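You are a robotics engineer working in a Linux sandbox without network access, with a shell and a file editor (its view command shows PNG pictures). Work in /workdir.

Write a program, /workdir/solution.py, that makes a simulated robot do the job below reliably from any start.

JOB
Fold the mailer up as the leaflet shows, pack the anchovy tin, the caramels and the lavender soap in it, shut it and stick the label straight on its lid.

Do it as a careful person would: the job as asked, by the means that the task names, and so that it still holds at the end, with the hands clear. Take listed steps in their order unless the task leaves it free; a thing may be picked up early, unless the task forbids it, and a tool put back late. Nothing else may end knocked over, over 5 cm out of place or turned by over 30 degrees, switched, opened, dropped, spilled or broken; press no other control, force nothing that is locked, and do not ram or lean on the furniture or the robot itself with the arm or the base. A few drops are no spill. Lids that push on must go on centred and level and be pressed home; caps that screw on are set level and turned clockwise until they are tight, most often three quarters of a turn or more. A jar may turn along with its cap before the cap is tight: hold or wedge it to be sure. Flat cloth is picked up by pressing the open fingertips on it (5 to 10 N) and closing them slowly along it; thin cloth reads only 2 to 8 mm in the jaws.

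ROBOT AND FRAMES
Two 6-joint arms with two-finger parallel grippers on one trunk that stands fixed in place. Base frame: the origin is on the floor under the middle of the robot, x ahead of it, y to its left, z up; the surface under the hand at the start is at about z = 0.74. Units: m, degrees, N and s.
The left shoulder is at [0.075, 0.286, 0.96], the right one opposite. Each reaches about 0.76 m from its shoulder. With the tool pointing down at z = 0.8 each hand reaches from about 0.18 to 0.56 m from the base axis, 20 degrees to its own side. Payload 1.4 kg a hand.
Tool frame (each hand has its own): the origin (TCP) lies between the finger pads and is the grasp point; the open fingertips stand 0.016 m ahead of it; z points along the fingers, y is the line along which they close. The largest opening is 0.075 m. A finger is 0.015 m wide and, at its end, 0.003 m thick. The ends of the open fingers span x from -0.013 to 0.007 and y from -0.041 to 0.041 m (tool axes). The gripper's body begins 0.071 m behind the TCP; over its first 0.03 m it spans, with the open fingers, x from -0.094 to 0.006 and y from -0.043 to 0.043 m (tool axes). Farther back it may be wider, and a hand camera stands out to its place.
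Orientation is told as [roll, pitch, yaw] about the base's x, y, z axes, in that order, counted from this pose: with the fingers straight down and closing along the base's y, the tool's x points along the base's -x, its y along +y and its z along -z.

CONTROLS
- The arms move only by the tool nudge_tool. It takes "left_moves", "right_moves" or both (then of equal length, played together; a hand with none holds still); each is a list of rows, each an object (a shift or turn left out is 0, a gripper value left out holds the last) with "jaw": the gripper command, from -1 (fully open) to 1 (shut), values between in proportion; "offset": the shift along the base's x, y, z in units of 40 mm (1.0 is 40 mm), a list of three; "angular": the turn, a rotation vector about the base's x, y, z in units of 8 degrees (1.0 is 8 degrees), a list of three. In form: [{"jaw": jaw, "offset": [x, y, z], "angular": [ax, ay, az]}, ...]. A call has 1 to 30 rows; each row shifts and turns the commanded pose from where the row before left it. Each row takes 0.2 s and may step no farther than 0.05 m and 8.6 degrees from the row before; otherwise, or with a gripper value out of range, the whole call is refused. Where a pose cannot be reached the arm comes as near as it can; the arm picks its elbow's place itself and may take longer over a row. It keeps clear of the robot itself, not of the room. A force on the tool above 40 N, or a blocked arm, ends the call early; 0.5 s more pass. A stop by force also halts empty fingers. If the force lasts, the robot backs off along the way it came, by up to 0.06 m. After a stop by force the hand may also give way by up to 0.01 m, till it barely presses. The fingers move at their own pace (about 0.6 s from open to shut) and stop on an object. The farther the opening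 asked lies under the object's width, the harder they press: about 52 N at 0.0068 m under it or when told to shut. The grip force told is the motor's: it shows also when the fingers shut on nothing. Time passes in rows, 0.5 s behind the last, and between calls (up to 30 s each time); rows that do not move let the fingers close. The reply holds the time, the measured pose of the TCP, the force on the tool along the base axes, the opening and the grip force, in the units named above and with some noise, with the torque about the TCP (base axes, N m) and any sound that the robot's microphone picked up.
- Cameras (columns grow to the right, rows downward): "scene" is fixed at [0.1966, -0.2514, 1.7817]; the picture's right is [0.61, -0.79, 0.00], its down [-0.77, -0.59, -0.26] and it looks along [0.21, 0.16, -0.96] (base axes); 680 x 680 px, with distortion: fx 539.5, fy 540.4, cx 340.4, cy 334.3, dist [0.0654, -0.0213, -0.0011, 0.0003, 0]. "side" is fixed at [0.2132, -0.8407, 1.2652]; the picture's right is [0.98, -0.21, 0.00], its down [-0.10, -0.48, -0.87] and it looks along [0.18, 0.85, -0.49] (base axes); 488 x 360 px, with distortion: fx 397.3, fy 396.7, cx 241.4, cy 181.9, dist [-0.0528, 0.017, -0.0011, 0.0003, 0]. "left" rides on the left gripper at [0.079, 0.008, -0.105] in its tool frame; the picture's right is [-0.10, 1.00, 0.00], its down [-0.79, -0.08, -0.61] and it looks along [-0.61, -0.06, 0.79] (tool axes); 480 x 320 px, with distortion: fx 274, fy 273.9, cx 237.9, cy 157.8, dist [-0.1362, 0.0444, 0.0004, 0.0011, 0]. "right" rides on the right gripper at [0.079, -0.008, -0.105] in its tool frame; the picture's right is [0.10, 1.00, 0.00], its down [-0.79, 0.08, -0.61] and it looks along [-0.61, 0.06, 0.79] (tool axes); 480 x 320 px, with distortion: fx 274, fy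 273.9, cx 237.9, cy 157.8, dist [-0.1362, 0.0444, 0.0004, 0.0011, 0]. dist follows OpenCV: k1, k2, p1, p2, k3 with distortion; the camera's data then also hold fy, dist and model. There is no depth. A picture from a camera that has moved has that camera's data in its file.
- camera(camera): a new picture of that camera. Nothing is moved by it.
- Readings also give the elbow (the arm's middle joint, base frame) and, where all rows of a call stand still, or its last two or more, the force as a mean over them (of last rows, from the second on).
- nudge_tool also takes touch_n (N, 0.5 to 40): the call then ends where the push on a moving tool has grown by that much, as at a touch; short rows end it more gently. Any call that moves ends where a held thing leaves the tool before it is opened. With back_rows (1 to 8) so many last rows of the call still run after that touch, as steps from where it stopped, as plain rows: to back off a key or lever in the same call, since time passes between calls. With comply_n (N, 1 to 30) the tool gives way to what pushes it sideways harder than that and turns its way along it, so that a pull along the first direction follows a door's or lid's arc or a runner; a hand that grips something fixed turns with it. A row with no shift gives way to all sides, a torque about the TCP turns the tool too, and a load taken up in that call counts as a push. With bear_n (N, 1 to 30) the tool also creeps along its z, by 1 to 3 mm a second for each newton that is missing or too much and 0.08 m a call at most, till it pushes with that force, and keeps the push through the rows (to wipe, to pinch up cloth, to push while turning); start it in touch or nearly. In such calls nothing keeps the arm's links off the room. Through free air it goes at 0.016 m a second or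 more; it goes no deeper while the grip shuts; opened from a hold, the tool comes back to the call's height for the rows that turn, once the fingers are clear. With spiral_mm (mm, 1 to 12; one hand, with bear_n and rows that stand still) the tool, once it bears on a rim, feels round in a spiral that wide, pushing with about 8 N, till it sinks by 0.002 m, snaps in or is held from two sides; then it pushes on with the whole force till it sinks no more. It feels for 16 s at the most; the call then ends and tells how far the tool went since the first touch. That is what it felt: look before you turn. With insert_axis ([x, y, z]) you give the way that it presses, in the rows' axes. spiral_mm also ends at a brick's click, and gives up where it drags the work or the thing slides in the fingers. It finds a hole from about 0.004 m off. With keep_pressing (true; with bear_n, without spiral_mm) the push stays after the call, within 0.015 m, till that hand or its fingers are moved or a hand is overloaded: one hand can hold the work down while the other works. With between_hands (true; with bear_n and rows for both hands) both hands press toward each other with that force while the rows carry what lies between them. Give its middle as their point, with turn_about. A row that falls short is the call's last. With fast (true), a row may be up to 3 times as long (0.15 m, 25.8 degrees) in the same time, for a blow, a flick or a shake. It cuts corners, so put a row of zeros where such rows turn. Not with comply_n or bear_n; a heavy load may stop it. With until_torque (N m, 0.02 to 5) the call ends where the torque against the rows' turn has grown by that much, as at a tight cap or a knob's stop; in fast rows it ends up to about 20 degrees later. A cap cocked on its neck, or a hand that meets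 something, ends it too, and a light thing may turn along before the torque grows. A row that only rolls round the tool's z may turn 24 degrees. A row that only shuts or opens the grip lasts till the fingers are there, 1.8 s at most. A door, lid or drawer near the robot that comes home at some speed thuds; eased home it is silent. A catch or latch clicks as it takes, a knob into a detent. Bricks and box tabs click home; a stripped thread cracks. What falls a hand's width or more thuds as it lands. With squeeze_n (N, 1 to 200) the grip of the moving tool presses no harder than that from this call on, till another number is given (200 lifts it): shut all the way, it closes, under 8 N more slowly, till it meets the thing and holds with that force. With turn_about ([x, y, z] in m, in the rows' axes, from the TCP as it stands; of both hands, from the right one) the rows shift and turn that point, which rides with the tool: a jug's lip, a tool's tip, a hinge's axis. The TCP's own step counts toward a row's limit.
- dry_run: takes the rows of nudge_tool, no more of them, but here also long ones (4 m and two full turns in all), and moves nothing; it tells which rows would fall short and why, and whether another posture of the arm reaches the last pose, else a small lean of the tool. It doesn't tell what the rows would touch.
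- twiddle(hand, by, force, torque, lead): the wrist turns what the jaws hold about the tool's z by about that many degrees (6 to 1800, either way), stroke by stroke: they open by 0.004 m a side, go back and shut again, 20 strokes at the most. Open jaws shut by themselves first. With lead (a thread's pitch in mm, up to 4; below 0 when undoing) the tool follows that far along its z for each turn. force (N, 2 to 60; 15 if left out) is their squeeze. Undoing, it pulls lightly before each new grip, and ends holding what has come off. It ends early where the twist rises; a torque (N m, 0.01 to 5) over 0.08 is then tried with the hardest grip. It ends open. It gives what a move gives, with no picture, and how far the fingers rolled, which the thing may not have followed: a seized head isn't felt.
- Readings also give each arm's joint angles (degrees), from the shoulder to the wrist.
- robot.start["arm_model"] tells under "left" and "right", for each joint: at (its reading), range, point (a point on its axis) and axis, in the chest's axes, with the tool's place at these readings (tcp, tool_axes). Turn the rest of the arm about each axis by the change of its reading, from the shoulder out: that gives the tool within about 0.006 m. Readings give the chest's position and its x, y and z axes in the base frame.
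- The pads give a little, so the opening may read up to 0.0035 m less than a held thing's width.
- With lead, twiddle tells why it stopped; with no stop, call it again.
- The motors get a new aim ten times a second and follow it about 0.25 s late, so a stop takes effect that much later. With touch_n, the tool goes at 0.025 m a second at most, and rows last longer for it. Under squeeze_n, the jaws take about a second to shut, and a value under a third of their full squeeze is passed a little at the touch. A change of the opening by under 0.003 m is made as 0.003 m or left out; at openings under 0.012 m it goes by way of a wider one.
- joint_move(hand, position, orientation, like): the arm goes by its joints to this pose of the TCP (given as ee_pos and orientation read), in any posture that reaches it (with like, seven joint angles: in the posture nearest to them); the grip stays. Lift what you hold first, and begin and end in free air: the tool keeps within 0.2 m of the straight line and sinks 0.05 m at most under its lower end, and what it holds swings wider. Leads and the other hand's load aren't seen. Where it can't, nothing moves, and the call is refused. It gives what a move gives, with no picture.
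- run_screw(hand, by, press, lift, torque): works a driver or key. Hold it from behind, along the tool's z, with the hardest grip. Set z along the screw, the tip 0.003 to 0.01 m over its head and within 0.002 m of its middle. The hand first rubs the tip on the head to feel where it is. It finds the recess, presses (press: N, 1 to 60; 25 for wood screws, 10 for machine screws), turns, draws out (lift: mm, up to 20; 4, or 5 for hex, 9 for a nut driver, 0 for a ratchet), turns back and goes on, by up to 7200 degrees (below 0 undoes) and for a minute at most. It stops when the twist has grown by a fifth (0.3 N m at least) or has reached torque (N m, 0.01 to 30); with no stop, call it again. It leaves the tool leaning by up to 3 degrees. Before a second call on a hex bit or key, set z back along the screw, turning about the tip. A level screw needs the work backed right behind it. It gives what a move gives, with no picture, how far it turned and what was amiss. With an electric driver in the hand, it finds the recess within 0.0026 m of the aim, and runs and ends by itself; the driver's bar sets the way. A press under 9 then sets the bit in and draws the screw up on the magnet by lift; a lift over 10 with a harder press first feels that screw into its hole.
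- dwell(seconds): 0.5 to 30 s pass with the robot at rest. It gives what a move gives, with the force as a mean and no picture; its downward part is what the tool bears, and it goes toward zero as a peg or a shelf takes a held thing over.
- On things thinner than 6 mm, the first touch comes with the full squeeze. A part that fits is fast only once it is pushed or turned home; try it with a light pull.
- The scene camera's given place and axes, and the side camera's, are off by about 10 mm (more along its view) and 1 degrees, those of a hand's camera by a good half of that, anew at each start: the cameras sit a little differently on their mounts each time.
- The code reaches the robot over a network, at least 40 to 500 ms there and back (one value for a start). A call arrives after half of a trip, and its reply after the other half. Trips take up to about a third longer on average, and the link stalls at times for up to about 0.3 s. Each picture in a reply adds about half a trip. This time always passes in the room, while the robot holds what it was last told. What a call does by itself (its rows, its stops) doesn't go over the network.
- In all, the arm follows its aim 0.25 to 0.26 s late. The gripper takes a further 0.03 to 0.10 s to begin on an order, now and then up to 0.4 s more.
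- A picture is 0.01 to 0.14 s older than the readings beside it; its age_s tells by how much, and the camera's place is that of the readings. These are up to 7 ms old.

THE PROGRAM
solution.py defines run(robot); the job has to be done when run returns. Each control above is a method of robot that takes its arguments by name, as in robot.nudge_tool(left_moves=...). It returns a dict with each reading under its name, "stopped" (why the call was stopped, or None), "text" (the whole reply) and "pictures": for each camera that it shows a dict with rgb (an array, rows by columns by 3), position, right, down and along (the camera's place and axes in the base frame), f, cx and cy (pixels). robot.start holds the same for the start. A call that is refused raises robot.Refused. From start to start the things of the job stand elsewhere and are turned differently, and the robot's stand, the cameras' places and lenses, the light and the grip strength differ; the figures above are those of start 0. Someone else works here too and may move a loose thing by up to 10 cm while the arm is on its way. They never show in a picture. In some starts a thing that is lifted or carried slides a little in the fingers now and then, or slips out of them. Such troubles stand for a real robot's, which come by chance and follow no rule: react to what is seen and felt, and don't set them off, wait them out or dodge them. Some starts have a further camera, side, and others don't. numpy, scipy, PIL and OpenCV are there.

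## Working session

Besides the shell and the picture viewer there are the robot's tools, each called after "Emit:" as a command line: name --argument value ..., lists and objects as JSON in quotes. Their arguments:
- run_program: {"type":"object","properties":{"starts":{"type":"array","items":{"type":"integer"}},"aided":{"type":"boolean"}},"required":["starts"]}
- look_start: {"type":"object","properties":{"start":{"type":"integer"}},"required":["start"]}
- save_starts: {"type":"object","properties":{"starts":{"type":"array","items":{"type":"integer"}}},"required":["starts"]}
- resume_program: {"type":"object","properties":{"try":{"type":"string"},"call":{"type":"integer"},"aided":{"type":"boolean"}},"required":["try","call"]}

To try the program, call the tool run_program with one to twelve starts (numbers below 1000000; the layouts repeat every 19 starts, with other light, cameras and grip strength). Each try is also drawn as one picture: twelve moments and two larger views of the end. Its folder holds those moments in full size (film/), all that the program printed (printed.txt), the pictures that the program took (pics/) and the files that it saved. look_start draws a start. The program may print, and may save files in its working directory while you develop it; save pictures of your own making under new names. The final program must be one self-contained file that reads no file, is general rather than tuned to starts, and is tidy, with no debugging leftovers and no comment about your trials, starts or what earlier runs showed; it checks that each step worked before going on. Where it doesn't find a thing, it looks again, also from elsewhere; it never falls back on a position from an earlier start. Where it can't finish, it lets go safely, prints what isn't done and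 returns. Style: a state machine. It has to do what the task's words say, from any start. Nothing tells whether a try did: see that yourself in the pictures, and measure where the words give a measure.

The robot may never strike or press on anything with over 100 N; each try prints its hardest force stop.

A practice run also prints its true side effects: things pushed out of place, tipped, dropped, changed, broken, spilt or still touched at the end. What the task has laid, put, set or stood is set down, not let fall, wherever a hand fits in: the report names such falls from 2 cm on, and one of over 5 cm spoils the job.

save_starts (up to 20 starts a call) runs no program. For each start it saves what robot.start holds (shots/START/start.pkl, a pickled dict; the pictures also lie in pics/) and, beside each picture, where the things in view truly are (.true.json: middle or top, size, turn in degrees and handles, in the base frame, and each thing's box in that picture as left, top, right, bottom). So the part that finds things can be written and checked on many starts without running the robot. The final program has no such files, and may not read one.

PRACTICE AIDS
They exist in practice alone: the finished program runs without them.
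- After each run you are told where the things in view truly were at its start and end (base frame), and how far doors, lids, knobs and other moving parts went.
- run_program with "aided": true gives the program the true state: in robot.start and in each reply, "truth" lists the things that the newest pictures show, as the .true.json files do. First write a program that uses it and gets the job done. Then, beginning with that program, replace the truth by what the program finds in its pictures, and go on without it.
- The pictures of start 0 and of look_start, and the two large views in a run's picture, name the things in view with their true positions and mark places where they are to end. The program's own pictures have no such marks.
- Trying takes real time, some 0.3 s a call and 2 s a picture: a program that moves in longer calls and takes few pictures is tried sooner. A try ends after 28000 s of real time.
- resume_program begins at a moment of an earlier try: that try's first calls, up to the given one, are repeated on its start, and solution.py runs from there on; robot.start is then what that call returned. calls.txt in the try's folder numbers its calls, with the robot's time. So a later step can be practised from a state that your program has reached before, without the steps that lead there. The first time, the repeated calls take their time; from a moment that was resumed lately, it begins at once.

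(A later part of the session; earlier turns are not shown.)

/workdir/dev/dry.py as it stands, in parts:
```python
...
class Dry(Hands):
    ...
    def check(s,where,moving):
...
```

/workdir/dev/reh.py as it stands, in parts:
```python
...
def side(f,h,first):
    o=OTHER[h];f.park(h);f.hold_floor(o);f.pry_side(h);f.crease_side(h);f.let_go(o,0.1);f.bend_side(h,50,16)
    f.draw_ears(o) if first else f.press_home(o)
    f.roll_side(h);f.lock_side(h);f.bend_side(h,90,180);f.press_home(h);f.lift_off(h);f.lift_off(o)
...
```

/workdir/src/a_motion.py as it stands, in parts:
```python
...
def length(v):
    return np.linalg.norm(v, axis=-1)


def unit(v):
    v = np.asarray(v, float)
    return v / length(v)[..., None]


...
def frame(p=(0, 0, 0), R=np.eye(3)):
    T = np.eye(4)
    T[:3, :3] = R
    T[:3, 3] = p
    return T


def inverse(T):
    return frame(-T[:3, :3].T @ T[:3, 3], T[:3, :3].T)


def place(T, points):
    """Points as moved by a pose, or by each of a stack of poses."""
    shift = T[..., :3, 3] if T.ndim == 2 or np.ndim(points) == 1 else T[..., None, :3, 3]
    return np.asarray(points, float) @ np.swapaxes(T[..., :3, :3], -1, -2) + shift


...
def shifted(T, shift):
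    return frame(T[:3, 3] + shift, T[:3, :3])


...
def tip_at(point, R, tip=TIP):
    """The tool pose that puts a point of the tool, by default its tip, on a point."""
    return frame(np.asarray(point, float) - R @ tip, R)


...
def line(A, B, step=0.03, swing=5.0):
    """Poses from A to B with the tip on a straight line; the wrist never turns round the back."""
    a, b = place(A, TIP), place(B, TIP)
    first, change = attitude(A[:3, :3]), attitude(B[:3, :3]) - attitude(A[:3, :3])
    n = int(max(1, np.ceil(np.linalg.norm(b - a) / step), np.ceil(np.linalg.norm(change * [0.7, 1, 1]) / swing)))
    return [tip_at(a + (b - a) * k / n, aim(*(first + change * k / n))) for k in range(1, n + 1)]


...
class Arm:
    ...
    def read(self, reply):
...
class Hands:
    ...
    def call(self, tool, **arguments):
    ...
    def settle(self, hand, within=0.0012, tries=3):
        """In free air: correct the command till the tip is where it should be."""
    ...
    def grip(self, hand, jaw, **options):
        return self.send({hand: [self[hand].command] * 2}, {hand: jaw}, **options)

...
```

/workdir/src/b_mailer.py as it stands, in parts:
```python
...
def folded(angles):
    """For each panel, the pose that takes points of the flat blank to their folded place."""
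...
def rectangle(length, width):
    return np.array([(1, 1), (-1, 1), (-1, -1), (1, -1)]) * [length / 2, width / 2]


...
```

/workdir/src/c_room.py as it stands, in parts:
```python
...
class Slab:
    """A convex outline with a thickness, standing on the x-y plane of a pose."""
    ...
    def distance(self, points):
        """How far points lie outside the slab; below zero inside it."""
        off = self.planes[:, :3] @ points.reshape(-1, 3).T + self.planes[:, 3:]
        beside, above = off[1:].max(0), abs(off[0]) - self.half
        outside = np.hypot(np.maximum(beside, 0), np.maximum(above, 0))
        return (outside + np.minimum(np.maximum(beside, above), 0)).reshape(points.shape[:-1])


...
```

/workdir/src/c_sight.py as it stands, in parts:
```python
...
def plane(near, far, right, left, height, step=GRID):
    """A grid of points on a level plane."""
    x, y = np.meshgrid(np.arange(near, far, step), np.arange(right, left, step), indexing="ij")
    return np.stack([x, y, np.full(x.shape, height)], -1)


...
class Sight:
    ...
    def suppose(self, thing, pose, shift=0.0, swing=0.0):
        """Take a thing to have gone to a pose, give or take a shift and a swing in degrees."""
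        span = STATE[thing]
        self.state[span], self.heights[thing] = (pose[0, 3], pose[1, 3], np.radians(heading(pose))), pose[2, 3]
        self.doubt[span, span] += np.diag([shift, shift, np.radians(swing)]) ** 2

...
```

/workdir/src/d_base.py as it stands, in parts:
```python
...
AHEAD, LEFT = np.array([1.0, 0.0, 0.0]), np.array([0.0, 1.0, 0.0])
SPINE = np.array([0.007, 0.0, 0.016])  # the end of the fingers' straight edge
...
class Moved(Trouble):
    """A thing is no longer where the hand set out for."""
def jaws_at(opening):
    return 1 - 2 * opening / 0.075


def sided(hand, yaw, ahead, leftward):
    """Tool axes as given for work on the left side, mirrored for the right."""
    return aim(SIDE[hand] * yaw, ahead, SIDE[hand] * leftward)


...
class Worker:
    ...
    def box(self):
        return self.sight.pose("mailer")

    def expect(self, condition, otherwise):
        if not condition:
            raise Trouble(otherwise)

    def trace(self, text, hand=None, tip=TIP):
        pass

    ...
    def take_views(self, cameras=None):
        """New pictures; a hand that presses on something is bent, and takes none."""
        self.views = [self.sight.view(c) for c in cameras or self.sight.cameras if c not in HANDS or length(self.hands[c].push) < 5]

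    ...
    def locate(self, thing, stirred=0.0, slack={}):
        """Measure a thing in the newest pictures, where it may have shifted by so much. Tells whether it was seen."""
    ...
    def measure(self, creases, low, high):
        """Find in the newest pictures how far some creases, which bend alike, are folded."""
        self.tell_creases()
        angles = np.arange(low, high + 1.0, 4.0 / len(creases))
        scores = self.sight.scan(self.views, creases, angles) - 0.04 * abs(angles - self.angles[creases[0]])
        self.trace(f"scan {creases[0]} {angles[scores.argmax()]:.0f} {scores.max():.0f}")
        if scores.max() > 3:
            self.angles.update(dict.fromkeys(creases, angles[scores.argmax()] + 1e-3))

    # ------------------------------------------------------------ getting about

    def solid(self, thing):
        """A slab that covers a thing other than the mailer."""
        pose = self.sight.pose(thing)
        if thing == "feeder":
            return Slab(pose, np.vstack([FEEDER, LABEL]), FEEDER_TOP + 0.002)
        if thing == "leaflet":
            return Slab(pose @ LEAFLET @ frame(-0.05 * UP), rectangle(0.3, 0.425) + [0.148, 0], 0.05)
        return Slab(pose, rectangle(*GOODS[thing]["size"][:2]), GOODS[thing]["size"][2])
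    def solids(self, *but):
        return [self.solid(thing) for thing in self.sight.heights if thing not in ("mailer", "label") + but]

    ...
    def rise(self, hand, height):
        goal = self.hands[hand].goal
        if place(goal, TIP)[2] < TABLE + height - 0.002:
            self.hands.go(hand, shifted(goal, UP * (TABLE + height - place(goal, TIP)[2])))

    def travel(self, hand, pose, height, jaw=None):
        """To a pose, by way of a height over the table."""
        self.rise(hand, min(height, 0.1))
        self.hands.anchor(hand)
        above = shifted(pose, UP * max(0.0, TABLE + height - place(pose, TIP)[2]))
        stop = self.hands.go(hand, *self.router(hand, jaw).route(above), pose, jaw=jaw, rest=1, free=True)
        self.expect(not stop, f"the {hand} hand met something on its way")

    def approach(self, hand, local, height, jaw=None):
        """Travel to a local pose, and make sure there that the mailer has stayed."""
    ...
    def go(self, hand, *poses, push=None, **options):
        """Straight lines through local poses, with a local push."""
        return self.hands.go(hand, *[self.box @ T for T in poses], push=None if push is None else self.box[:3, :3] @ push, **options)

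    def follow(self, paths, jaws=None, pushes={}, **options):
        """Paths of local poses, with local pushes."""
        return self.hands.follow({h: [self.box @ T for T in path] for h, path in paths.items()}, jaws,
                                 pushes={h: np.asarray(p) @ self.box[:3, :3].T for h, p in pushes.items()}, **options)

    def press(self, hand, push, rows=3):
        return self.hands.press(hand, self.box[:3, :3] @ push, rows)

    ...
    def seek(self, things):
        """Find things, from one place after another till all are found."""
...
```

```bash
cd /workdir; cat > src/e_fold.py <<'E'


# ---------------------------------------------------------------- folding

def pad(R, facing, opening=0.075):
    """The inner corner of that fingertip whose pad faces the given way."""
    return SPINE - np.array([0, opening / 2, 0]) * np.sign(R[:, 1] @ facing)


def behind_edge(T, edge, R, tip, depth):
    """The tool pose in which a finger lies against an edge of the panel T and reaches behind it."""
    along = R[:, 2] - max(0.0, R[:, 2] @ T[:3, 2]) * T[:3, 2]
    return tip_at(place(T, edge) + depth * unit(along), R, tip)


FLANK = np.array([-0.016, 0, 0.004])  # a point on the fingers' slanting edge


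class Folder(Worker):
    """The moves that fold the mailer up. The hand that is named works; the other holds."""

    def __init__(self, hands):
        super().__init__(hands)
        self.locked = set()

    def hold(self, hand, x, y, R, force=20.0, height=0.1):
        """Press the mailer down with the shut fingers."""
        self.approach(hand, tip_at([x, y, 0.015], R), height, SHUT)
        self.go(hand, tip_at([x, y, CARD], R), step=0.005, push=-3 * UP)
        self.press(hand, -force * UP)

    def let_go(self, hand, height=0.1):
        """Ease the push, and draw the fingers back along their length."""
        self.press(hand, -2 * UP)
        here = self.hands[hand].pose
        back = -here[:3, 2] / max(0.5, -here[2, 2])
        self.hands.go(hand, shifted(here, 0.012 * UP), step=0.006)
        self.hands.go(hand, shifted(here, 0.012 * UP + (height - 0.012) * back))

    def reach_edge(self, hand, edge, inward, R, force):
        """Set an open finger on the table beside a flat panel and push its pad against the cut edge.

        Gives the height at which the fingertip reads there.
        """
        arm = self.hands[hand]
        arm.contact = tip = pad(R, inward)
        self.go(hand, tip_at(edge - 0.011 * inward + 0.008 * UP, R, tip), step=0.008, rest=1, free=True)
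        self.go(hand, tip_at(edge - 0.009 * inward, R, tip), step=0.003, push=-2.5 * UP, rest=1)
        ground = np.clip(place(arm.pose, tip)[2] - TABLE, -0.003, 0.004)
        self.trace("down", hand, tip)
        self.go(hand, tip_at(edge - 0.008 * inward + ground * UP, R, tip), push=-1.0 * UP)
        self.go(hand, tip_at(edge + ground * UP, R, tip), step=0.002, push=3 * inward - 1.0 * UP)
        self.press(hand, force * inward - 1.5 * UP)
        self.trace("edge", hand, tip)
        self.press(hand, force * inward + 0.5 * UP)
        return ground

    def swing(self, hand, crease, goal, station, force=0.0, most=10.0, step=6.0, gain=150.0, rows=3):
        """Turn a crease to an angle; station(angle) gives the pose, the way the panel moves and a further push.

        The push that the crease needs is found on the way, from how far the fingertip trails.
        """
        arm, start = self.hands[hand], self.angles[crease]
        marks = np.linspace(start, goal, int(abs(goal - start) / step) + 2)
        for last, mark in zip(marks, marks[1:]):
            poses, normals, pushes = zip(*[station(a) for a in np.linspace(last, mark, rows + 1)[1:]])
            self.angles[crease] = mark
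            for _ in range(3):
                self.follow({hand: poses}, pushes={hand: [p + force * n for p, n in zip(pushes, normals)]})
                lag = (place(arm.goal, arm.contact) - place(arm.pose, arm.contact)) @ self.box[:3, :3] @ normals[-1]
                self.trace(f"swing {mark:.0f} force {force:.1f}", hand, arm.contact)
                spent, force = force >= most, np.clip(force + gain * lag, 0.0, most)
                if lag < 0.006 or spent or not gain:
                    break
                poses, normals, pushes = poses[-1:] * 2, normals[-1:] * 2, pushes[-1:] * 2
        return force

    def set_crease(self, hand, crease, station, force, seconds=8.0):
        """Hold a fold till it has set, and ease it back to where it will rest."""
        fold = self.angles[crease]
        self.hands.call("dwell", seconds=seconds)
        self.trace("held", hand, self.hands[hand].contact)
        rest = 0.62 * (fold - 5)
        angles = np.linspace(fold, rest - 4, int((fold - rest) / 6) + 2)[1:]
        poses, normals, _ = zip(*[station(a) for a in angles])
        self.angles[crease] = rest
        self.follow({hand: poses}, pushes={hand: [n * force * max(0.0, (a - rest) / (fold - rest) - 0.3) for a, n in zip(angles, normals)]})

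    def leave(self, hand, away, distance=0.04):
        """Move off a panel, and back along the fingers."""
        arm = self.hands[hand]
        off = shifted(arm.goal, self.box[:3, :3] @ away)
        self.hands.go(hand, off, shifted(off, -distance * off[:3, 2]), step=0.015)
        arm.contact = TIP

    # ------------------------------------------------------------ front and back

    def crease_walls(self, hand):
        """Crease the back wall by lifting all that lies before it, and the front wall on the way down."""
        s, helper = SIDE[hand], OTHER[hand]
        edge, ground = np.array([-0.1208, s * 0.036, 0.0]), 0.0

        def lifted(a):
            return inverse(folded({"back": a})["back"])

        def prying(a):
            T, R = lifted(a), sided(hand, -97, 5, -15)
            return tip_at(place(T, edge) + ground * UP, R, pad(R, AHEAD)), T[:3, 2], 8 * T[:3, 0]

        def resting(a):
            T, R = lifted(a), sided(hand, -92, 24, -24)
            return behind_edge(T, edge, R, pad(R, AHEAD), 0.018), T[:3, 2], T[:3, 0] * np.interp(a, [20, 50], [2.5, 0])

        def on_floor(a):
            return tip_at(place(lifted(a), [0.015, -s * 0.02, CARD + 0.001]), sided(helper, np.interp(a, [10, 35], [-20, -65]), 0, -32))

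        self.approach(hand, shifted(prying(0)[0], [-0.012, 0, 0.03]), 0.06, OPEN)
        self.hold(helper, 0.092, -s * 0.02, sided(helper, -72, -5, -40), 20, 0.08)
        self.sight.root = "back"
        for lift in (34, 40, 44):
            if self.angles["back"] < 3:
                ground = self.reach_edge(hand, edge, AHEAD, prying(0)[0][:3, :3], 8)
                self.swing(hand, "back", 4, prying, 0.5, gain=0, step=4, rows=4)
                self.swing(hand, "back", lift, prying, 1.5, most=3, step=6, gain=50, rows=4)
                self.hands.call("dwell", seconds=3)
                self.swing(hand, "back", 10, prying, 0.0, gain=0, step=12, rows=5)
                self.leave(hand, -0.012 * AHEAD, 0.0)
                self.check({("back",): (0, 24)})
        self.expect(self.angles["back"] > 5, "the front edge of the blank didn't come up")
        first = self.angles["back"] = np.clip(self.angles["back"] - 1, 7, 20)
        self.go(hand, shifted(resting(first)[0], [-0.02, 0, 0]), step=0.01, rest=1, free=True)
        self.hands[hand].contact = pad(resting(first)[0][:3, :3], AHEAD)
        self.go(hand, resting(first)[0], step=0.004, push=resting(first)[2])
        self.press(helper, -14 * UP)
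        force = self.swing(hand, "back", 72, resting, 1.0, most=3, step=8, gain=50, rows=4)
        self.set_crease(hand, "back", resting, force, 6)

        rest = self.angles["back"]
        self.let_go(helper, 0.06)
        self.go(helper, shifted(on_floor(rest), 0.02 * UP), on_floor(rest), step=0.015, rest=1)
        down = np.linspace(rest, 7, 12)
        self.follow({helper: [on_floor(a) for a in down], hand: [resting(a - 1)[0] for a in down]})
        self.trace("tipped", hand, self.hands[hand].contact)
        self.sight.root, self.angles["front"] = "floor", 20.0
        station = self.front_station(hand, 0.036, 3.0, 0.075)
        pose, normal, push = station(20)
        self.follow({helper: line(on_floor(7), on_floor(0), 0.0012), hand: [pose] * 5}, pushes={helper: -22 * UP, hand: push + 2 * normal})
        self.trace("pressed", hand, self.hands[hand].contact)
        self.swing(hand, "front", 40, station, 2.5, most=8, step=5, gain=150)
        self.press(helper, -15 * UP)
        force = self.swing(hand, "front", 70, station, 2.5, most=5, step=8, gain=100)
        self.set_crease(hand, "front", station, force, 5)
        self.leave(hand, -0.008 * AHEAD, 0.03)
        self.let_go(helper, 0.08)

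    @staticmethod
    def front_station(hand, y, along, opening):
        def station(a):
            T = folded({"front": a})["front"]
            R = sided(hand, -92, np.interp(a, [60, 110, 150], [24, 5, 0]), -24)
            return (behind_edge(T, [-0.1208, SIDE[hand] * y, 0], R, pad(R, AHEAD, opening), 0.015), T[:3, 2],
                    T[:3, 0] * np.interp(a, [25, 55], [along, 0]))
        return station

    def overfold_front(self, hand, fold):
        """Push the front wall far over, so that it springs back to upright."""
        helper, station = OTHER[hand], self.front_station(hand, 0.06, 1.5, 0.04)
        self.hold(helper, 0.015, SIDE[helper] * 0.075, sided(helper, -50, 0, -35), 18)
        self.approach(hand, shifted(station(self.angles["front"])[0], [-0.012, 0, 0]), 0.09, jaws_at(0.04))
        self.hands[hand].contact = pad(station(0)[0][:3, :3], AHEAD, 0.04)
        force = self.swing(hand, "front", fold, station, 1.0, most=5, step=10, gain=100)
        self.set_crease(hand, "front", station, force)
        self.leave(hand, -0.012 * AHEAD)
        self.let_go(helper, 0.08)

    def overfold_back(self, hand, fold):
        """Push the back wall over by a wing of the lid."""
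        s, helper = SIDE[hand], OTHER[hand]

        def station(a):
            T = folded({**self.angles, "back": a})["lid"]
            R = sided(hand, 30, np.interp(a, [45, 80], [16, 3]), np.interp(a, [60, 110], [-58, -45]))
            return behind_edge(T, [0.185, s * 0.14, 0], R, SPINE, np.interp(a, [35, 60], [0.016, 0.025])), T[:3, 2], np.zeros(3)

        if self.angles["back"] < 52:
            self.hold(helper, -0.025, -s * 0.045, sided(helper, -90, 16, -28), 15)
        else:
            self.hold(helper, -0.016, -s * 0.15, sided(helper, 30, 2, -39), 20)
        self.approach(hand, shifted(station(self.angles["back"] - 6)[0], s * 0.045 * LEFT), 0.05, SHUT)
        self.go(hand, station(self.angles["back"] - 6)[0], step=0.015, rest=1, free=True)
        self.trace("behind", hand, SPINE)
        self.hands[hand].contact = SPINE
        force = self.swing(hand, "back", fold, station, 0.5, most=3, step=8, gain=60)
        self.set_crease(hand, "back", station, force)
        self.go(hand, tip_at(place(station(self.angles["back"] - 6)[0], TIP) + s * 0.05 * LEFT, sided(hand, 30, 16, -50)))
        self.hands[hand].contact = TIP
        self.let_go(helper, 0.08)

    # ------------------------------------------------------------ ears

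    def fold_ear(self, hand, end, fold):
        """Push an ear round low down, where the push hardly moves its wall."""
        s, ear, helper = SIDE[hand], f"{hand} {end} ear", OTHER[hand]
        x, spot, lean, swings = {
            "front": (-0.075, (0.018, -0.035), (120, 2, 26), [(58, 20, -13), (60, 16, -18), (50, 16, -17)]),
            "back": (0.075, (-0.036, -0.036), (80, -5, 34), [(40, -12, -30), (52, 12, -31), (62, 20, -29)]),
        }[end]

        def station(a):
            T = folded({**self.angles, ear: a})[ear]
            R = sided(hand, *[np.interp(a, [0, 70, 145], k) for k in zip(*swings)])
            return tip_at(place(T, [x, s * 0.138, -0.005]), R), T[:3, 2], np.zeros(3)

        self.hold(helper, spot[0], s * spot[1], sided(hand, *lean), 22)
        self.approach(hand, shifted(station(self.angles[ear] - 18)[0], [0, 0.04 * s, 0.02]), 0.05, SHUT)
        self.go(hand, station(self.angles[ear] - 18)[0], step=0.012, rest=1, free=True)
        force = self.swing(hand, ear, fold, station, 0.7, most=3, step=10, gain=80)
        self.set_crease(hand, ear, station, min(force, 1.2))
        self.leave(hand, -0.012 * station(self.angles[ear])[1], 0.08)
        self.let_go(helper)

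    # ------------------------------------------------------------ sides

    def bend_side(self, hand, outer, roll):
        """Take a side strip to be bent so; gives the pose of its inner wall."""
        self.angles.update({hand + " outer": outer, hand + " top": roll / 2, hand + " inner": roll / 2})
        return folded(self.angles)[hand + " inner"]

    def strip_end(self, hand):
        """How high the end of a side strip stands."""
        return place(folded(self.angles)[hand + " inner"], [0, SIDE[hand] * 0.227, 0])[2]

    def pry_side(self, hand):
        """Lift the end of a flat strip by its cut edge, far enough for it to stay a little raised."""
        s, ground = SIDE[hand], 0.0
        edge, inward, R = np.array([-0.014, s * 0.227, 0.0]), -s * LEFT, sided(hand, 4, 21, -5)

        def prying(a):
            end = place(self.bend_side(hand, 1, 2 * a), edge)
            chord = unit(np.array([edge[0], s * 0.0983, 0]) - end)
            return tip_at(end + ground * UP, R, pad(R, inward)), s * np.cross(chord, AHEAD), chord * np.interp(a, [15, 25], [9, 7])

        self.approach(hand, shifted(prying(0)[0], -0.012 * inward + 0.03 * UP), 0.06, OPEN)
        ground = self.reach_edge(hand, edge, inward, R, 9)
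        self.angles[hand + " inner"] = 0.0
        self.swing(hand, hand + " inner", 3, prying, 0.5, gain=0, step=3.5, rows=4)
        self.swing(hand, hand + " inner", 22, prying, 1.5, most=3, step=4, gain=50, rows=4)
        self.hands.call("dwell", seconds=3)
        self.swing(hand, hand + " inner", 10, prying, 0.0, gain=0, step=7.5, rows=5)
        self.leave(hand, -0.015 * inward, 0.0)
        self.check({(hand + " top", hand + " inner"): (0, 22)})

    def raise_side(self, hand):
        """Get a finger under the raised end of a strip, pinch it, and crease its outer wall."""
        s, arm, helper = SIDE[hand], self.hands[hand], OTHER[hand]
        edge, inward, opening = np.array([-0.005, s * 0.227, 0.0]), -s * LEFT, 0.05

        def under(k):
            T = self.bend_side(hand, outer + k * (18 - outer), roll + k * (24 - roll))
            R = sided(hand, 0, 15, np.interp(k, [0, 1], [-32, -42]))
            depth = min(0.03, (place(T, edge)[2] - 0.003) / -R[2, 2])
            return behind_edge(T, edge, R, pad(R, inward, opening), depth), T[:3, 2], -s * T[:3, 1]

        def pinched(*bends):
            T = self.bend_side(hand, *bends)
            return tip_at(place(T, [-0.002, s * 0.197, CARD / 2]), T[:3, :3] @ rx(-s * 90) @ aim(0, 20, 0))

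        self.hold(helper, 0.0, -s * 0.035, sided(helper, -100, 9, -25), 22)
        for _ in range(3):
            if self.strip_end(hand) < 0.011:
                self.pry_side(hand)
        self.expect(self.strip_end(hand) >= 0.011, f"the end of the {hand} strip didn't come up")
        outer, roll = self.angles[hand + " outer"], self.angles[hand + " top"] + self.angles[hand + " inner"]
        first = under(0)[0]
        if length(place(self.box @ first, TIP) - arm.tip) > 0.07:
            self.approach(hand, shifted(first, -0.025 * inward + 0.02 * UP), 0.06, jaws_at(opening))
        self.go(hand, shifted(first, -0.025 * inward + 0.002 * UP), step=0.01, jaw=jaws_at(opening), rest=1, free=True)
        arm.contact = pad(first[:3, :3], inward, opening)
        self.go(hand, first, step=0.005, push=1.5 * inward)
        self.trace("under", hand, arm.contact)
        for k in (0.33, 0.66, 1.0):
            pose, normal, push = under(k)
            self.go(hand, pose, step=0.006, push=push + 1.2 * normal)
        arm.contact = TIP
        self.go(hand, pinched(25, 27), step=0.004, jaw=SHUT, squeeze_n=20, rest=4)
        self.trace(f"pinched {arm.opening}", hand)
        for stops in (np.linspace((25, 27), (55, 16), 8), np.linspace((55, 16), (86, 8), 8)):
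            self.follow({hand: [pinched(*a) for a in stops[1:]]}, pushes={hand: 1.5 * inward})
        self.hands.call("dwell", seconds=6)
        self.trace("held", hand)
        self.follow({hand: [pinched(*a) for a in np.linspace((86, 8), (50, 16), 8)[1:]]})
        self.hands.grip(hand, jaws_at(0.03), squeeze_n=200)
        self.leave(hand, np.zeros(3), 0.05)
        self.let_go(helper)

    def draw_ears(self, hand):
        """Lay the open fingers across two ears and close them: that pulls the front and the back upright."""
        s, R = SIDE[hand], sided(hand, 90, 0, -46)
        heights, openings = np.linspace(0.064, 0.053, 11), np.linspace(0.072, 0.032, 11)
        over = [tip_at([0, s * 0.099, z], R, FLANK) for z in heights]
        self.approach(hand, shifted(over[0], 0.012 * UP), 0.10, jaws_at(openings[0]))
        self.hands[hand].contact = FLANK
        self.go(hand, over[0], step=0.004, push=-2 * UP)
        self.press(hand, -7 * UP)
        self.follow({hand: over[1:]}, {hand: jaws_at(openings[1:])}, {hand: -12 * UP}, rest=2)
        self.trace("drawn", hand, FLANK)

    @staticmethod
    def on_side(hand, x=0.0):
        """The pose in which the shut fingers lie on top of a finished side."""
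        return tip_at([x, SIDE[hand] * 0.092, 0.067], rz(-SIDE[hand] * 14) @ sided(hand, 90, 0, -43), FLANK)

    def press_side(self, hand, force=25.0, x=0.0):
        self.approach(hand, shifted(self.on_side(hand, x), 0.013 * UP), 0.10, SHUT)
        self.hands[hand].contact = FLANK
        self.go(hand, self.on_side(hand, x), step=0.004, push=-2 * UP)
        self.press(hand, -force * UP, 10)
        self.trace("home", hand, FLANK)

    def lift_off(self, hand):
        """Take the fingers off the top of a side."""
        self.press(hand, -2 * UP, 4)
        self.hands.go(hand, shifted(self.hands[hand].goal, 0.03 * UP), step=0.008)
        self.hands[hand].contact = TIP

    def roll_side(self, hand):
        """One open finger turns the inner wall over while the other backs the outer wall."""
        s, helper = SIDE[hand], OTHER[hand]
        # For each stop: the place of each fingertip outward and up (mm), and the push outward and up (N).
        stops = [[172, 64, 211, 25, 0, 0], [150, 76, 189, 37, -0.7, 0.3], [122, 85, 161, 46, -1.2, 0.1],
                 [92, 85, 131, 46, -2.2, -1.2], [84, 81, 121, 44, -2.4, -2.6], [77, 75, 113, 42, -1.5, -3.6],
                 [70, 59, 102, 36, 0, -3.6], [65, 43, 101, 33, 0, -3], [66, 31, 101, 27, 0, -3], [73, 24, 101, 23, 0, -2]]

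        def station(stop):
            lead, trail = np.array([[-8, s * stop[0], stop[1]], [-8, s * stop[2], stop[3]]]) / 1000
            R = rx(-s * np.degrees(np.arctan2(stop[1] - stop[3], stop[2] - stop[0]))) @ aim(0, 24, 0)
            return tip_at((lead + trail) / 2, R), jaws_at(min(0.075, length(lead - trail))), [0, s * stop[4], stop[5]]

        if helper in self.locked:
            self.press_side(helper)
        else:
            self.draw_ears(helper)
        first = station(stops[0])[0]
        self.approach(hand, shifted(first, [0, s * 0.035, 0.02]), 0.05, OPEN)
        self.go(hand, first, rest=1, free=True)
        self.hands.heard = ""
        for last, stop in zip(stops, stops[1:]):
            poses, jaws, pushes = zip(*[station(k) for k in np.linspace(last, stop, 5)[1:]])
            self.follow({hand: poses}, {hand: jaws}, {hand: pushes}, squeeze_n=25)
            self.trace(f"rolled {stop[:4]} {self.hands[hand].opening}", hand)
        self.bend_side(hand, 90, 176)
        self.lock_side(hand)
        self.lift_off(helper)

    def lock_side(self, hand):
        """Pinch the double wall lightly and let the pads slide down it: that draws the tabs into their slots."""
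        arm = self.hands[hand]

        def astride(z):
            return tip_at([-0.008, SIDE[hand] * 0.095, z], aim(0, 24, 0))

        self.go(hand, astride(0.031), step=0.0012, jaw=SHUT, rest=2, squeeze_n=200)
        self.trace(f"pinched {arm.opening}", hand)
        for squeeze in (10, 13, 8):
            self.hands.grip(hand, jaws_at(0.018), squeeze_n=200)
            if "click" in self.hands.heard:
                break
            self.go(hand, astride(0.031), step=0.004, rest=1)
            self.hands.grip(hand, SHUT, squeeze_n=squeeze)
            self.trace(f"pinched {arm.opening}", hand)
            for push, z in zip((8, 13, 17, 20, 23, 26, 29), np.linspace(0.031, 0.013, 7)):
                self.go(hand, astride(z), step=0.002, push=-push * UP, rest=1)
                self.trace(f"slid {push} {arm.opening}", hand)
                if "click" in self.hands.heard or arm.tip[2] < TABLE + 0.012:
                    break
            self.go(hand, astride(arm.tip[2] - TABLE), rest=2)
        self.hands.grip(hand, jaws_at(0.035), squeeze_n=200)
        self.go(hand, shifted(astride(0.085), [-0.012, -SIDE[hand] * 0.003, 0]))
        if "click" in self.hands.heard:
            self.press_side(hand)
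            self.lift_off(hand)
            self.locked.add(hand)
E
cat > src/f_pack.py <<'E'


# ---------------------------------------------------------------- the goods

GRASP = tip_at([-0.003, 0, 0.006], aim(0, 28, 0))  # the tool in the frame of a thing that it holds


def rim(name):
    """Points round a good, in its own frame."""
    corners = rectangle(*GOODS[name]["size"][:2])
    return np.c_[np.vstack([corners, (corners + np.roll(corners, 1, 0)) / 2]), [0.009] * 8]


class Packer(Folder):
    """The moves that carry the goods."""

    def find_good(self, name, stirred=0.002):
        self.take_views()
        if not self.locate(name, stirred):
            self.sight.heights.pop(name, None)
            self.seek([name])

    def near_good(self, name, tool):
        """Travel to a pose in a good's frame, and make sure there that it has stayed."""
        hand, aimed = GOODS[name]["hand"], self.sight.pose(name) @ tool
        self.travel(hand, aimed, 0.09, OPEN)
        self.take_views([hand, "scene"])
        if not self.locate(name, 0.002) or length((self.sight.pose(name) @ tool - aimed)[:3, 3]) > 0.015:
            raise Moved(f"the {name} has moved")

    def grasps(self, name, poses):
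        """For poses of a good, the better of the two ways to take it, in its own frame, and the room that this leaves."""
        router, ways = self.router(GOODS[name]["hand"], OPEN, but=[name]), np.array([GRASP, frame(R=rz(180)) @ GRASP])
        rooms = np.array([np.minimum(router.room(poses @ way), router.room(poses @ shifted(way, 0.07 * UP))) for way in ways])
        return ways[rooms.argmax(0)], rooms.max(0)

    def places(self, name, turned=False):
        """Places on the table where a good could lie and be taken, and how much room it would have on a straight way there."""
        here, s = self.sight.pose(name), SIDE[GOODS[name]["hand"]]
        spots = plane(0.2, 0.6, 0.0, 0.64, TABLE, 0.025).reshape(-1, 3) * [1, s, 1]
        spots = spots[np.all([spots @ normal > offset + 0.06 for normal, offset in self.edges + [(AHEAD, 0.1)]], 0)]
        outward = np.degrees(np.arctan2(spots[:, 1] - s * 0.3, spots[:, 0] - 0.06))
        poses = np.array([frame(spot, rz(yaw) if turned else here[:3, :3]) for spot, yaw in zip(spots, outward)])
        slabs = self.solids(name) + [Slab(self.box @ T, PANELS[panel][3], CARD) for panel, T in self.panels().items()]
        points = np.linspace(place(here, rim(name)), place(poses, rim(name)), 12)
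        rooms = np.min([np.minimum(slab.distance(points), slab.distance(points - 0.008 * UP)).min(-1) for slab in slabs], 0)
        fit = (rooms[-1] > 0.03) & (self.grasps(name, poses)[1] > 0.018)
        return poses[fit], rooms[1:, fit].min(0) - min(rooms[0, 0] - 0.002, 0.008)

    def drag(self, name, to):
        """Slide a good along the table, with the fingertips pressed on its top."""
        hand, top = GOODS[name]["hand"], GOODS[name]["size"][2] * UP
        here, router = self.sight.pose(name), self.router(hand, SHUT, but=[name])
        outward = np.degrees(np.arctan2(here[1, 3] - SIDE[hand] * 0.3, here[0, 3] - 0.06))
        R = max((rz(outward + yaw) @ aim(0, lean, 0) for lean in (25, 35, 12, 45) for yaw in (0, -25, 25)), key=lambda R: min(
            0.025, router.room([tip_at(p + top, R, SPINE) for p in np.linspace(here[:3, 3], to, 6)]).min()))
        self.near_good(name, inverse(here) @ tip_at(here[:3, 3] + top + 0.025 * UP, R, SPINE))
        start = self.sight.pose(name)[:3, 3]
        self.hands.go(hand, tip_at(start + top + 0.008 * UP, R, SPINE), step=0.006, jaw=SHUT, rest=3, squeeze_n=200)
        self.hands.go(hand, tip_at(start + top, R, SPINE), step=0.004, push=-4 * UP, rest=1)
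        self.hands.go(hand, tip_at(to + top, R, SPINE), step=0.008, push=-4 * UP + 1.5 * unit(to - start), rest=1)
        self.trace("dragged", hand)
        self.sight.suppose(name, frame(np.r_[place(self.hands[hand].pose, SPINE)[:2], TABLE], here[:3, :3]), 0.004, 10)
        self.let_go(hand, 0.08)
        self.hands.grip(hand, OPEN)
        self.find_good(name)

    def fetch(self, name):
        """Draw a good to where it can be taken, if it can't be where it lies."""
        for _ in range(3):
            here = self.sight.pose(name)
            if self.grasps(name, here[None])[1][0] > 0.008:
                return
            poses, room = self.places(name)
            self.expect(len(poses), f"there is no place to take the {name} from")
            self.drag(name, poses[(length(poses[:, :3, 3] - here[:3, 3]) - 30 * np.minimum(room, 0)).argmin(), :3, 3])

    def holding(self, name):
        return abs(self.hands[GOODS[name]["hand"]].opening - GOODS[name]["size"][1]) < 0.008

    def pick(self, name):
        hand = GOODS[name]["hand"]
        self.fetch(name)
        grasp = self.grasps(name, self.sight.pose(name)[None])[0][0]
        self.near_good(name, shifted(grasp, 0.035 * UP))
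        tool = self.sight.pose(name) @ grasp
        self.hands.go(hand, shifted(tool, 0.022 * UP), tool, step=0.008, rest=1, free=True)
        self.hands.settle(hand)
        self.hands.grip(hand, SHUT, squeeze_n=14)
        self.trace(f"gripped {self.hands[hand].opening}", hand)
        self.expect(self.holding(name), f"the {name} isn't in the jaws")
        del self.sight.heights[name]
        self.loads[hand], self.hands.carrying = place(inverse(GRASP), rim(name) * [0.85, 0.75, 1]), True

    def put(self, name, pose, height, lean=0.0):
        """Carry a good at a height and set it down; with a lean, its one long edge comes first."""
        hand, width = GOODS[name]["hand"], GOODS[name]["size"][1]
        tool = pose @ frame(UP * width / 2 * np.sin(np.radians(abs(lean))), rx(lean)) @ GRASP
        self.travel(hand, shifted(tool, 0.008 * UP), height)
        self.expect(self.holding(name), f"the {name} has slipped out")
        self.hands.settle(hand)
        self.hands.go(hand, tool, step=0.003, push=-1.5 * UP, rest=1)
        self.trace(f"set {self.hands[hand].opening}", hand)
        self.release(hand, width + 0.005)
        self.hands.go(hand, shifted(tool, pose[:3, :3] @ rx(lean) @ (0.025 * UP)), step=0.007)
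        self.sight.suppose(name, pose, 0.004, 4)
        self.rise(hand, 0.09)

    def release(self, hand, opening):
        self.hands.carrying = False
        self.loads.pop(hand, None)
        self.hands.grip(hand, jaws_at(min(opening, 0.075)), squeeze_n=200)

    def clear_away(self, name, busy):
        """Move a good away from some points: slide it if there is a free way, else carry it."""
        self.find_good(name)
        for turned in (False, True):
            poses, room = self.places(name, turned)
            apart = length(poses[:, None, :2, 3] - busy[:, :2]).min(1, initial=1.0)
            worth = np.minimum(apart, 0.2) - 0.15 * length(poses[:, :3, 3] - self.sight.pose(name)[:3, 3])
            free = (room > 0) & (apart > 0.11)
            if not turned and free.any():
                return self.drag(name, poses[np.where(free, worth, -1).argmax(), :3, 3])
        self.expect(len(poses), f"there is no place to put the {name} aside")
        self.pick(name)
        self.put(name, poses[worth.argmax()], 0.035)

    @staticmethod
    def bed(name):
        return frame([0.004, GOODS[name]["bed"], CARD])

    def packed(self, name):
        return name in self.sight.heights and (abs(place(inverse(self.box), self.sight.pose(name)[:3, 3])[:2]) < [0.045, 0.08]).all()

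    def pack(self, name):
        self.find_good(name)
        self.pick(name)
        self.put(name, self.box @ self.bed(name), 0.095, GOODS[name]["lean"])
E
cat > src/g_lid.py <<'E'


# ---------------------------------------------------------------- the lid and the label

LID_TOP = 0.0657
LABEL_PLACE = frame([0.0, -0.02, LID_TOP])  # as the leaflet shows it from above


def across(tilt, lean=30.0):
    """Axes of the right tool with its jaws across the lid's edge."""
    return aim(0, tilt, 0) @ DOWN @ aim(90, 0, lean)


class Closer(Packer):
    """The moves that shut the mailer and label it."""

    def fold_wing(self, hand, fold):
        s, wing, helper = SIDE[hand], hand + " wing", OTHER[hand]
        swings = [(48, -6, -32), (46, -2, -31), (40, 39, -30)]

        def station(a):
            lid = self.angles["lid"] + np.interp(a, [0, 18, 45, 90, 155], [0, 11, 8, 2, -5])
            T = folded({**self.angles, wing: a, "lid": lid})[wing]
            R = sided(hand, *[np.interp(a, [0, 75, 155], k) for k in zip(*swings)])
            return tip_at(place(T, [0.176, s * 0.129, -0.005]), R), T[:3, 2], np.zeros(3)

        self.press_side(helper, 18, -0.015)
        self.approach(hand, shifted(station(self.angles[wing] - 18)[0], [0, 0.04 * s, 0.01]), 0.12, SHUT)
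        self.go(hand, station(self.angles[wing] - 18)[0], step=0.012, rest=1, free=True)
        self.hands.settle(hand)
        force = self.swing(hand, wing, fold, station, 2.0, most=4.5, step=10, gain=100)
        self.set_crease(hand, wing, station, min(force, 1.5))
        self.leave(hand, -0.012 * station(self.angles[wing])[1], 0.06)
        self.lift_off(helper)

    def crease_tuck(self, fold):
        """Pinch the tuck flap and turn it forward about its crease, while the lid is bent back."""
        def pinched(lid, tuck, depth=0.25):
            T = folded({**self.angles, "lid": lid, "tuck": tuck})["tuck"]
            return tip_at(place(T, [depth, 0.0, CARD / 2]), across(self.angles["back"] - 90 + lid + tuck, 34))

        def bend(*stops):
            for last, stop in zip(stops, stops[1:]):
                marks = np.linspace(last, stop, 7)[1:]
                self.angles.update(lid=stop[0], tuck=stop[1])
                self.follow({"right": [pinched(*m[:2]) for m in marks]}, pushes={"right": [m[2] * AHEAD for m in marks]})
                self.trace(f"bent {stop}", "right")

        self.press_side("left", 20, -0.015)
        self.approach("right", shifted(pinched(self.angles["lid"], self.angles["tuck"], 0.257), -0.1 * LEFT), 0.15, jaws_at(0.04))
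        lid, tuck = self.angles["lid"], self.angles["tuck"]
        self.go("right", pinched(lid, tuck), step=0.012, rest=1, free=True)
        self.hands.settle("right")
        self.hands.grip("right", SHUT, squeeze_n=30)
        self.trace(f"pinched {self.hands['right'].opening}", "right")
        bend((lid, tuck, 0), *[stop for stop in ((-3, 28, 2.2), (-10, 66, 3.0)) if stop[1] > tuck + 10], (-22, fold, 3.4))
        self.hands.call("dwell", seconds=8)
        bend((-22, fold, 3.4), (-8, 78, 1.2), (2, 58, -0.5))
        self.hands.grip("right", jaws_at(0.03), squeeze_n=200)
        self.go("right", pinched(0, 58, 0.305), step=0.015)
        self.lift_off("left")

    def shut_lid(self, tuck):
        """Lead the open right fingertips, one on the tuck flap and one behind the lid.

        The flap is bent no farther than it takes to get it in: its spring holds the lid shut.
        """
        # For each stop: the angles of the lid and the flap; how far (mm) from their crease the one tip lies on the
        # flap, and the other down the lid and off it; and the push (N) down the lid and into it.
        stops = [[0, 44, 38, -26, 16, 0, 0], [2, 63, 36, -14, 16, 1.2, 0], [6, 80, 35, -2, 14, 2.8, -0.3], [9, 96, 34, 12, 7, 3.7, -0.5],
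                 [12, tuck - 8, 34, 22, 0, 4, -0.3], [30, tuck - 6, 34, 24, 0, 3.6, 2.0], [45, tuck - 5, 34, 26, 0, 2.8, 2.2],
                 [56, tuck, 34, 27, 0, 2.5, 2.2], [69, tuck, 33, 27, 0, 2, 2.4], [73, 75, 27, 26, 0, 0.5, 3],
                 [81, 25, 22, 25, 0, 0, 3.5], [91, -8, 22, 24, 0, 0, 7]]

        def station(stop):
            panels = folded({**self.angles, "lid": stop[0], "tuck": stop[1]})
            lead = place(panels["tuck"], [0.2368 + stop[2] / 1000, 0.015, 0])
            trail = place(panels["lid"], [0.2368 - stop[3] / 1000, 0.015, -stop[4] / 1000])
            R = across(np.degrees(np.arctan2(trail[2] - lead[2], trail[0] - lead[0])))
            return tip_at((lead + trail) / 2, R), jaws_at(length(lead - trail)), panels["lid"][:3, :3] @ [-stop[5], 0, stop[6]]

        first, jaw, _ = station(stops[0])
        self.approach("right", first, 0.205, jaw)
        self.hands.settle("right")
        for last, stop in zip(stops, stops[1:]):
            poses, jaws, pushes = zip(*[station(k) for k in np.linspace(last, stop, 5)[1:]])
            self.angles.update(lid=stop[0], tuck=max(stop[1], 90))
            self.follow({"right": poses}, {"right": jaws}, {"right": pushes}, squeeze_n=20)
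            self.trace(f"forked {stop[:5]} {self.hands['right'].opening}", "right")
        self.hands.call("dwell", seconds=15)
        self.let_go("right", 0.05)

    def peel_label(self, lean):
        """Pinch the free end of the label and draw it off the feeder."""
        def at(x, z, tilt):
            return self.sight.pose("feeder") @ tip_at([x, 0, z], across(tilt, lean))

        router = self.router("right", jaws_at(0.03), but=["feeder"])
        tilt = max((50, 56, 62, 68, 45), key=lambda t: min(0.015, router.room([at(-0.075, 0.078, t), at(-0.03, 0.165, t)]).min()))
        aimed = at(-0.075, 0.078, tilt)
        self.travel("right", aimed, 0.11, jaws_at(0.03))
        self.take_views(["right", "scene"])
        if not self.locate("feeder", 0.001) or length((at(-0.075, 0.078, tilt) - aimed)[:3, 3]) > 0.012:
            raise Moved("the label feeder has moved")
        self.hands.go("right", at(-0.06, 0.076, tilt), at(-0.032, 0.073, tilt), step=0.006, rest=1, free=True)
        self.hands.settle("right")
        self.hands.grip("right", SHUT, squeeze_n=20)
        self.trace(f"pinched {self.hands['right'].opening}", "right")
        self.hands.go("right", at(-0.034, 0.095, tilt), at(-0.03, 0.125, tilt), at(-0.03, 0.165, tilt + 5), step=0.005, rest=1)
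        self.loads["right"] = place(inverse(tip_at([0, 0, 0], across(90, lean))), [[x, y, 0] for x in (0.03, 0.07) for y in (-0.04, 0.04)])

    def lay_label(self, lean):
        """Set the far edge of the label on the lid, and lower the rest about it."""
        def arc(a):
            return LABEL_PLACE @ tip_at([0.048 - 0.073 * np.cos(np.radians(a)), 0, 0.073 * np.sin(np.radians(a))], across(55, lean))

        self.approach("right", shifted(arc(42), 0.025 * UP), 0.16)
        self.go("right", shifted(arc(42), 0.008 * UP), step=0.008, rest=1, free=True)
        self.hands.settle("right")
        self.follow({"right": [arc(a) for a in np.linspace(42, 22, 8)]}, rest=1)
        self.follow({"right": [arc(a) for a in np.linspace(22, 3, 8)]}, pushes={"right": -1.5 * UP}, rest=1)
        self.loads.pop("right", None)
        self.go("right", shifted(arc(3), [0.004, 0, 0.006]), step=0.002, jaw=jaws_at(0.014), squeeze_n=200, rest=2)
        self.go("right", shifted(arc(3), [-0.012, 0, 0.008]), step=0.002, rest=2)
        self.go("right", shifted(arc(3), [-0.035, 0, 0.012]), step=0.003, rest=2)

    def dab_label(self, where=LABEL_PLACE):
        """Press the label on all over with the open fingertips, from its far edge to its near one."""
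        def at(x, z):
            return where @ tip_at([x, 0, z], aim(0, 12, 0), SPINE)

        self.approach("right", at(0.036, 0.03), 0.11, jaws_at(0.022))
        for opening in (0.022, 0.066):
            self.go("right", at(0.036, 0.012), jaw=jaws_at(opening), rest=2)
            for x in np.linspace(0.039, -0.041, 8):
                self.follow({"right": [at(x, z) for z in (0.008, 0.003, 0, 0, 0, 0, 0.002, 0.008)]},
                            pushes={"right": [-force * UP for force in (0, 0, 3, 8, 8, 8, 0, 0)]})
        self.rise("right", 0.12)
E
python - <<'E'
p='/workdir/src/d_base.py';s=open(p).read()
s=s.replace('''    # ------------------------------------------------------------ getting about
''','''    def check(self, ranges, stirred=0.003):
        """Look at the mailer after work on some creases; ranges tells for each group how far it may be folded now."""
        self.take_views()
        seen = self.locate("mailer", stirred, {crease: 6.0 for group in ranges for crease in group})
        for group, (low, high) in ranges.items():
            self.measure(group, low, high)
        return self.locate("mailer", 0.001 if seen else stirred, {crease: 2.5 for group in ranges for crease in group})

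    # ------------------------------------------------------------ getting about
''')
open(p,'w').write(s)
E
```

```text
(no output)
```

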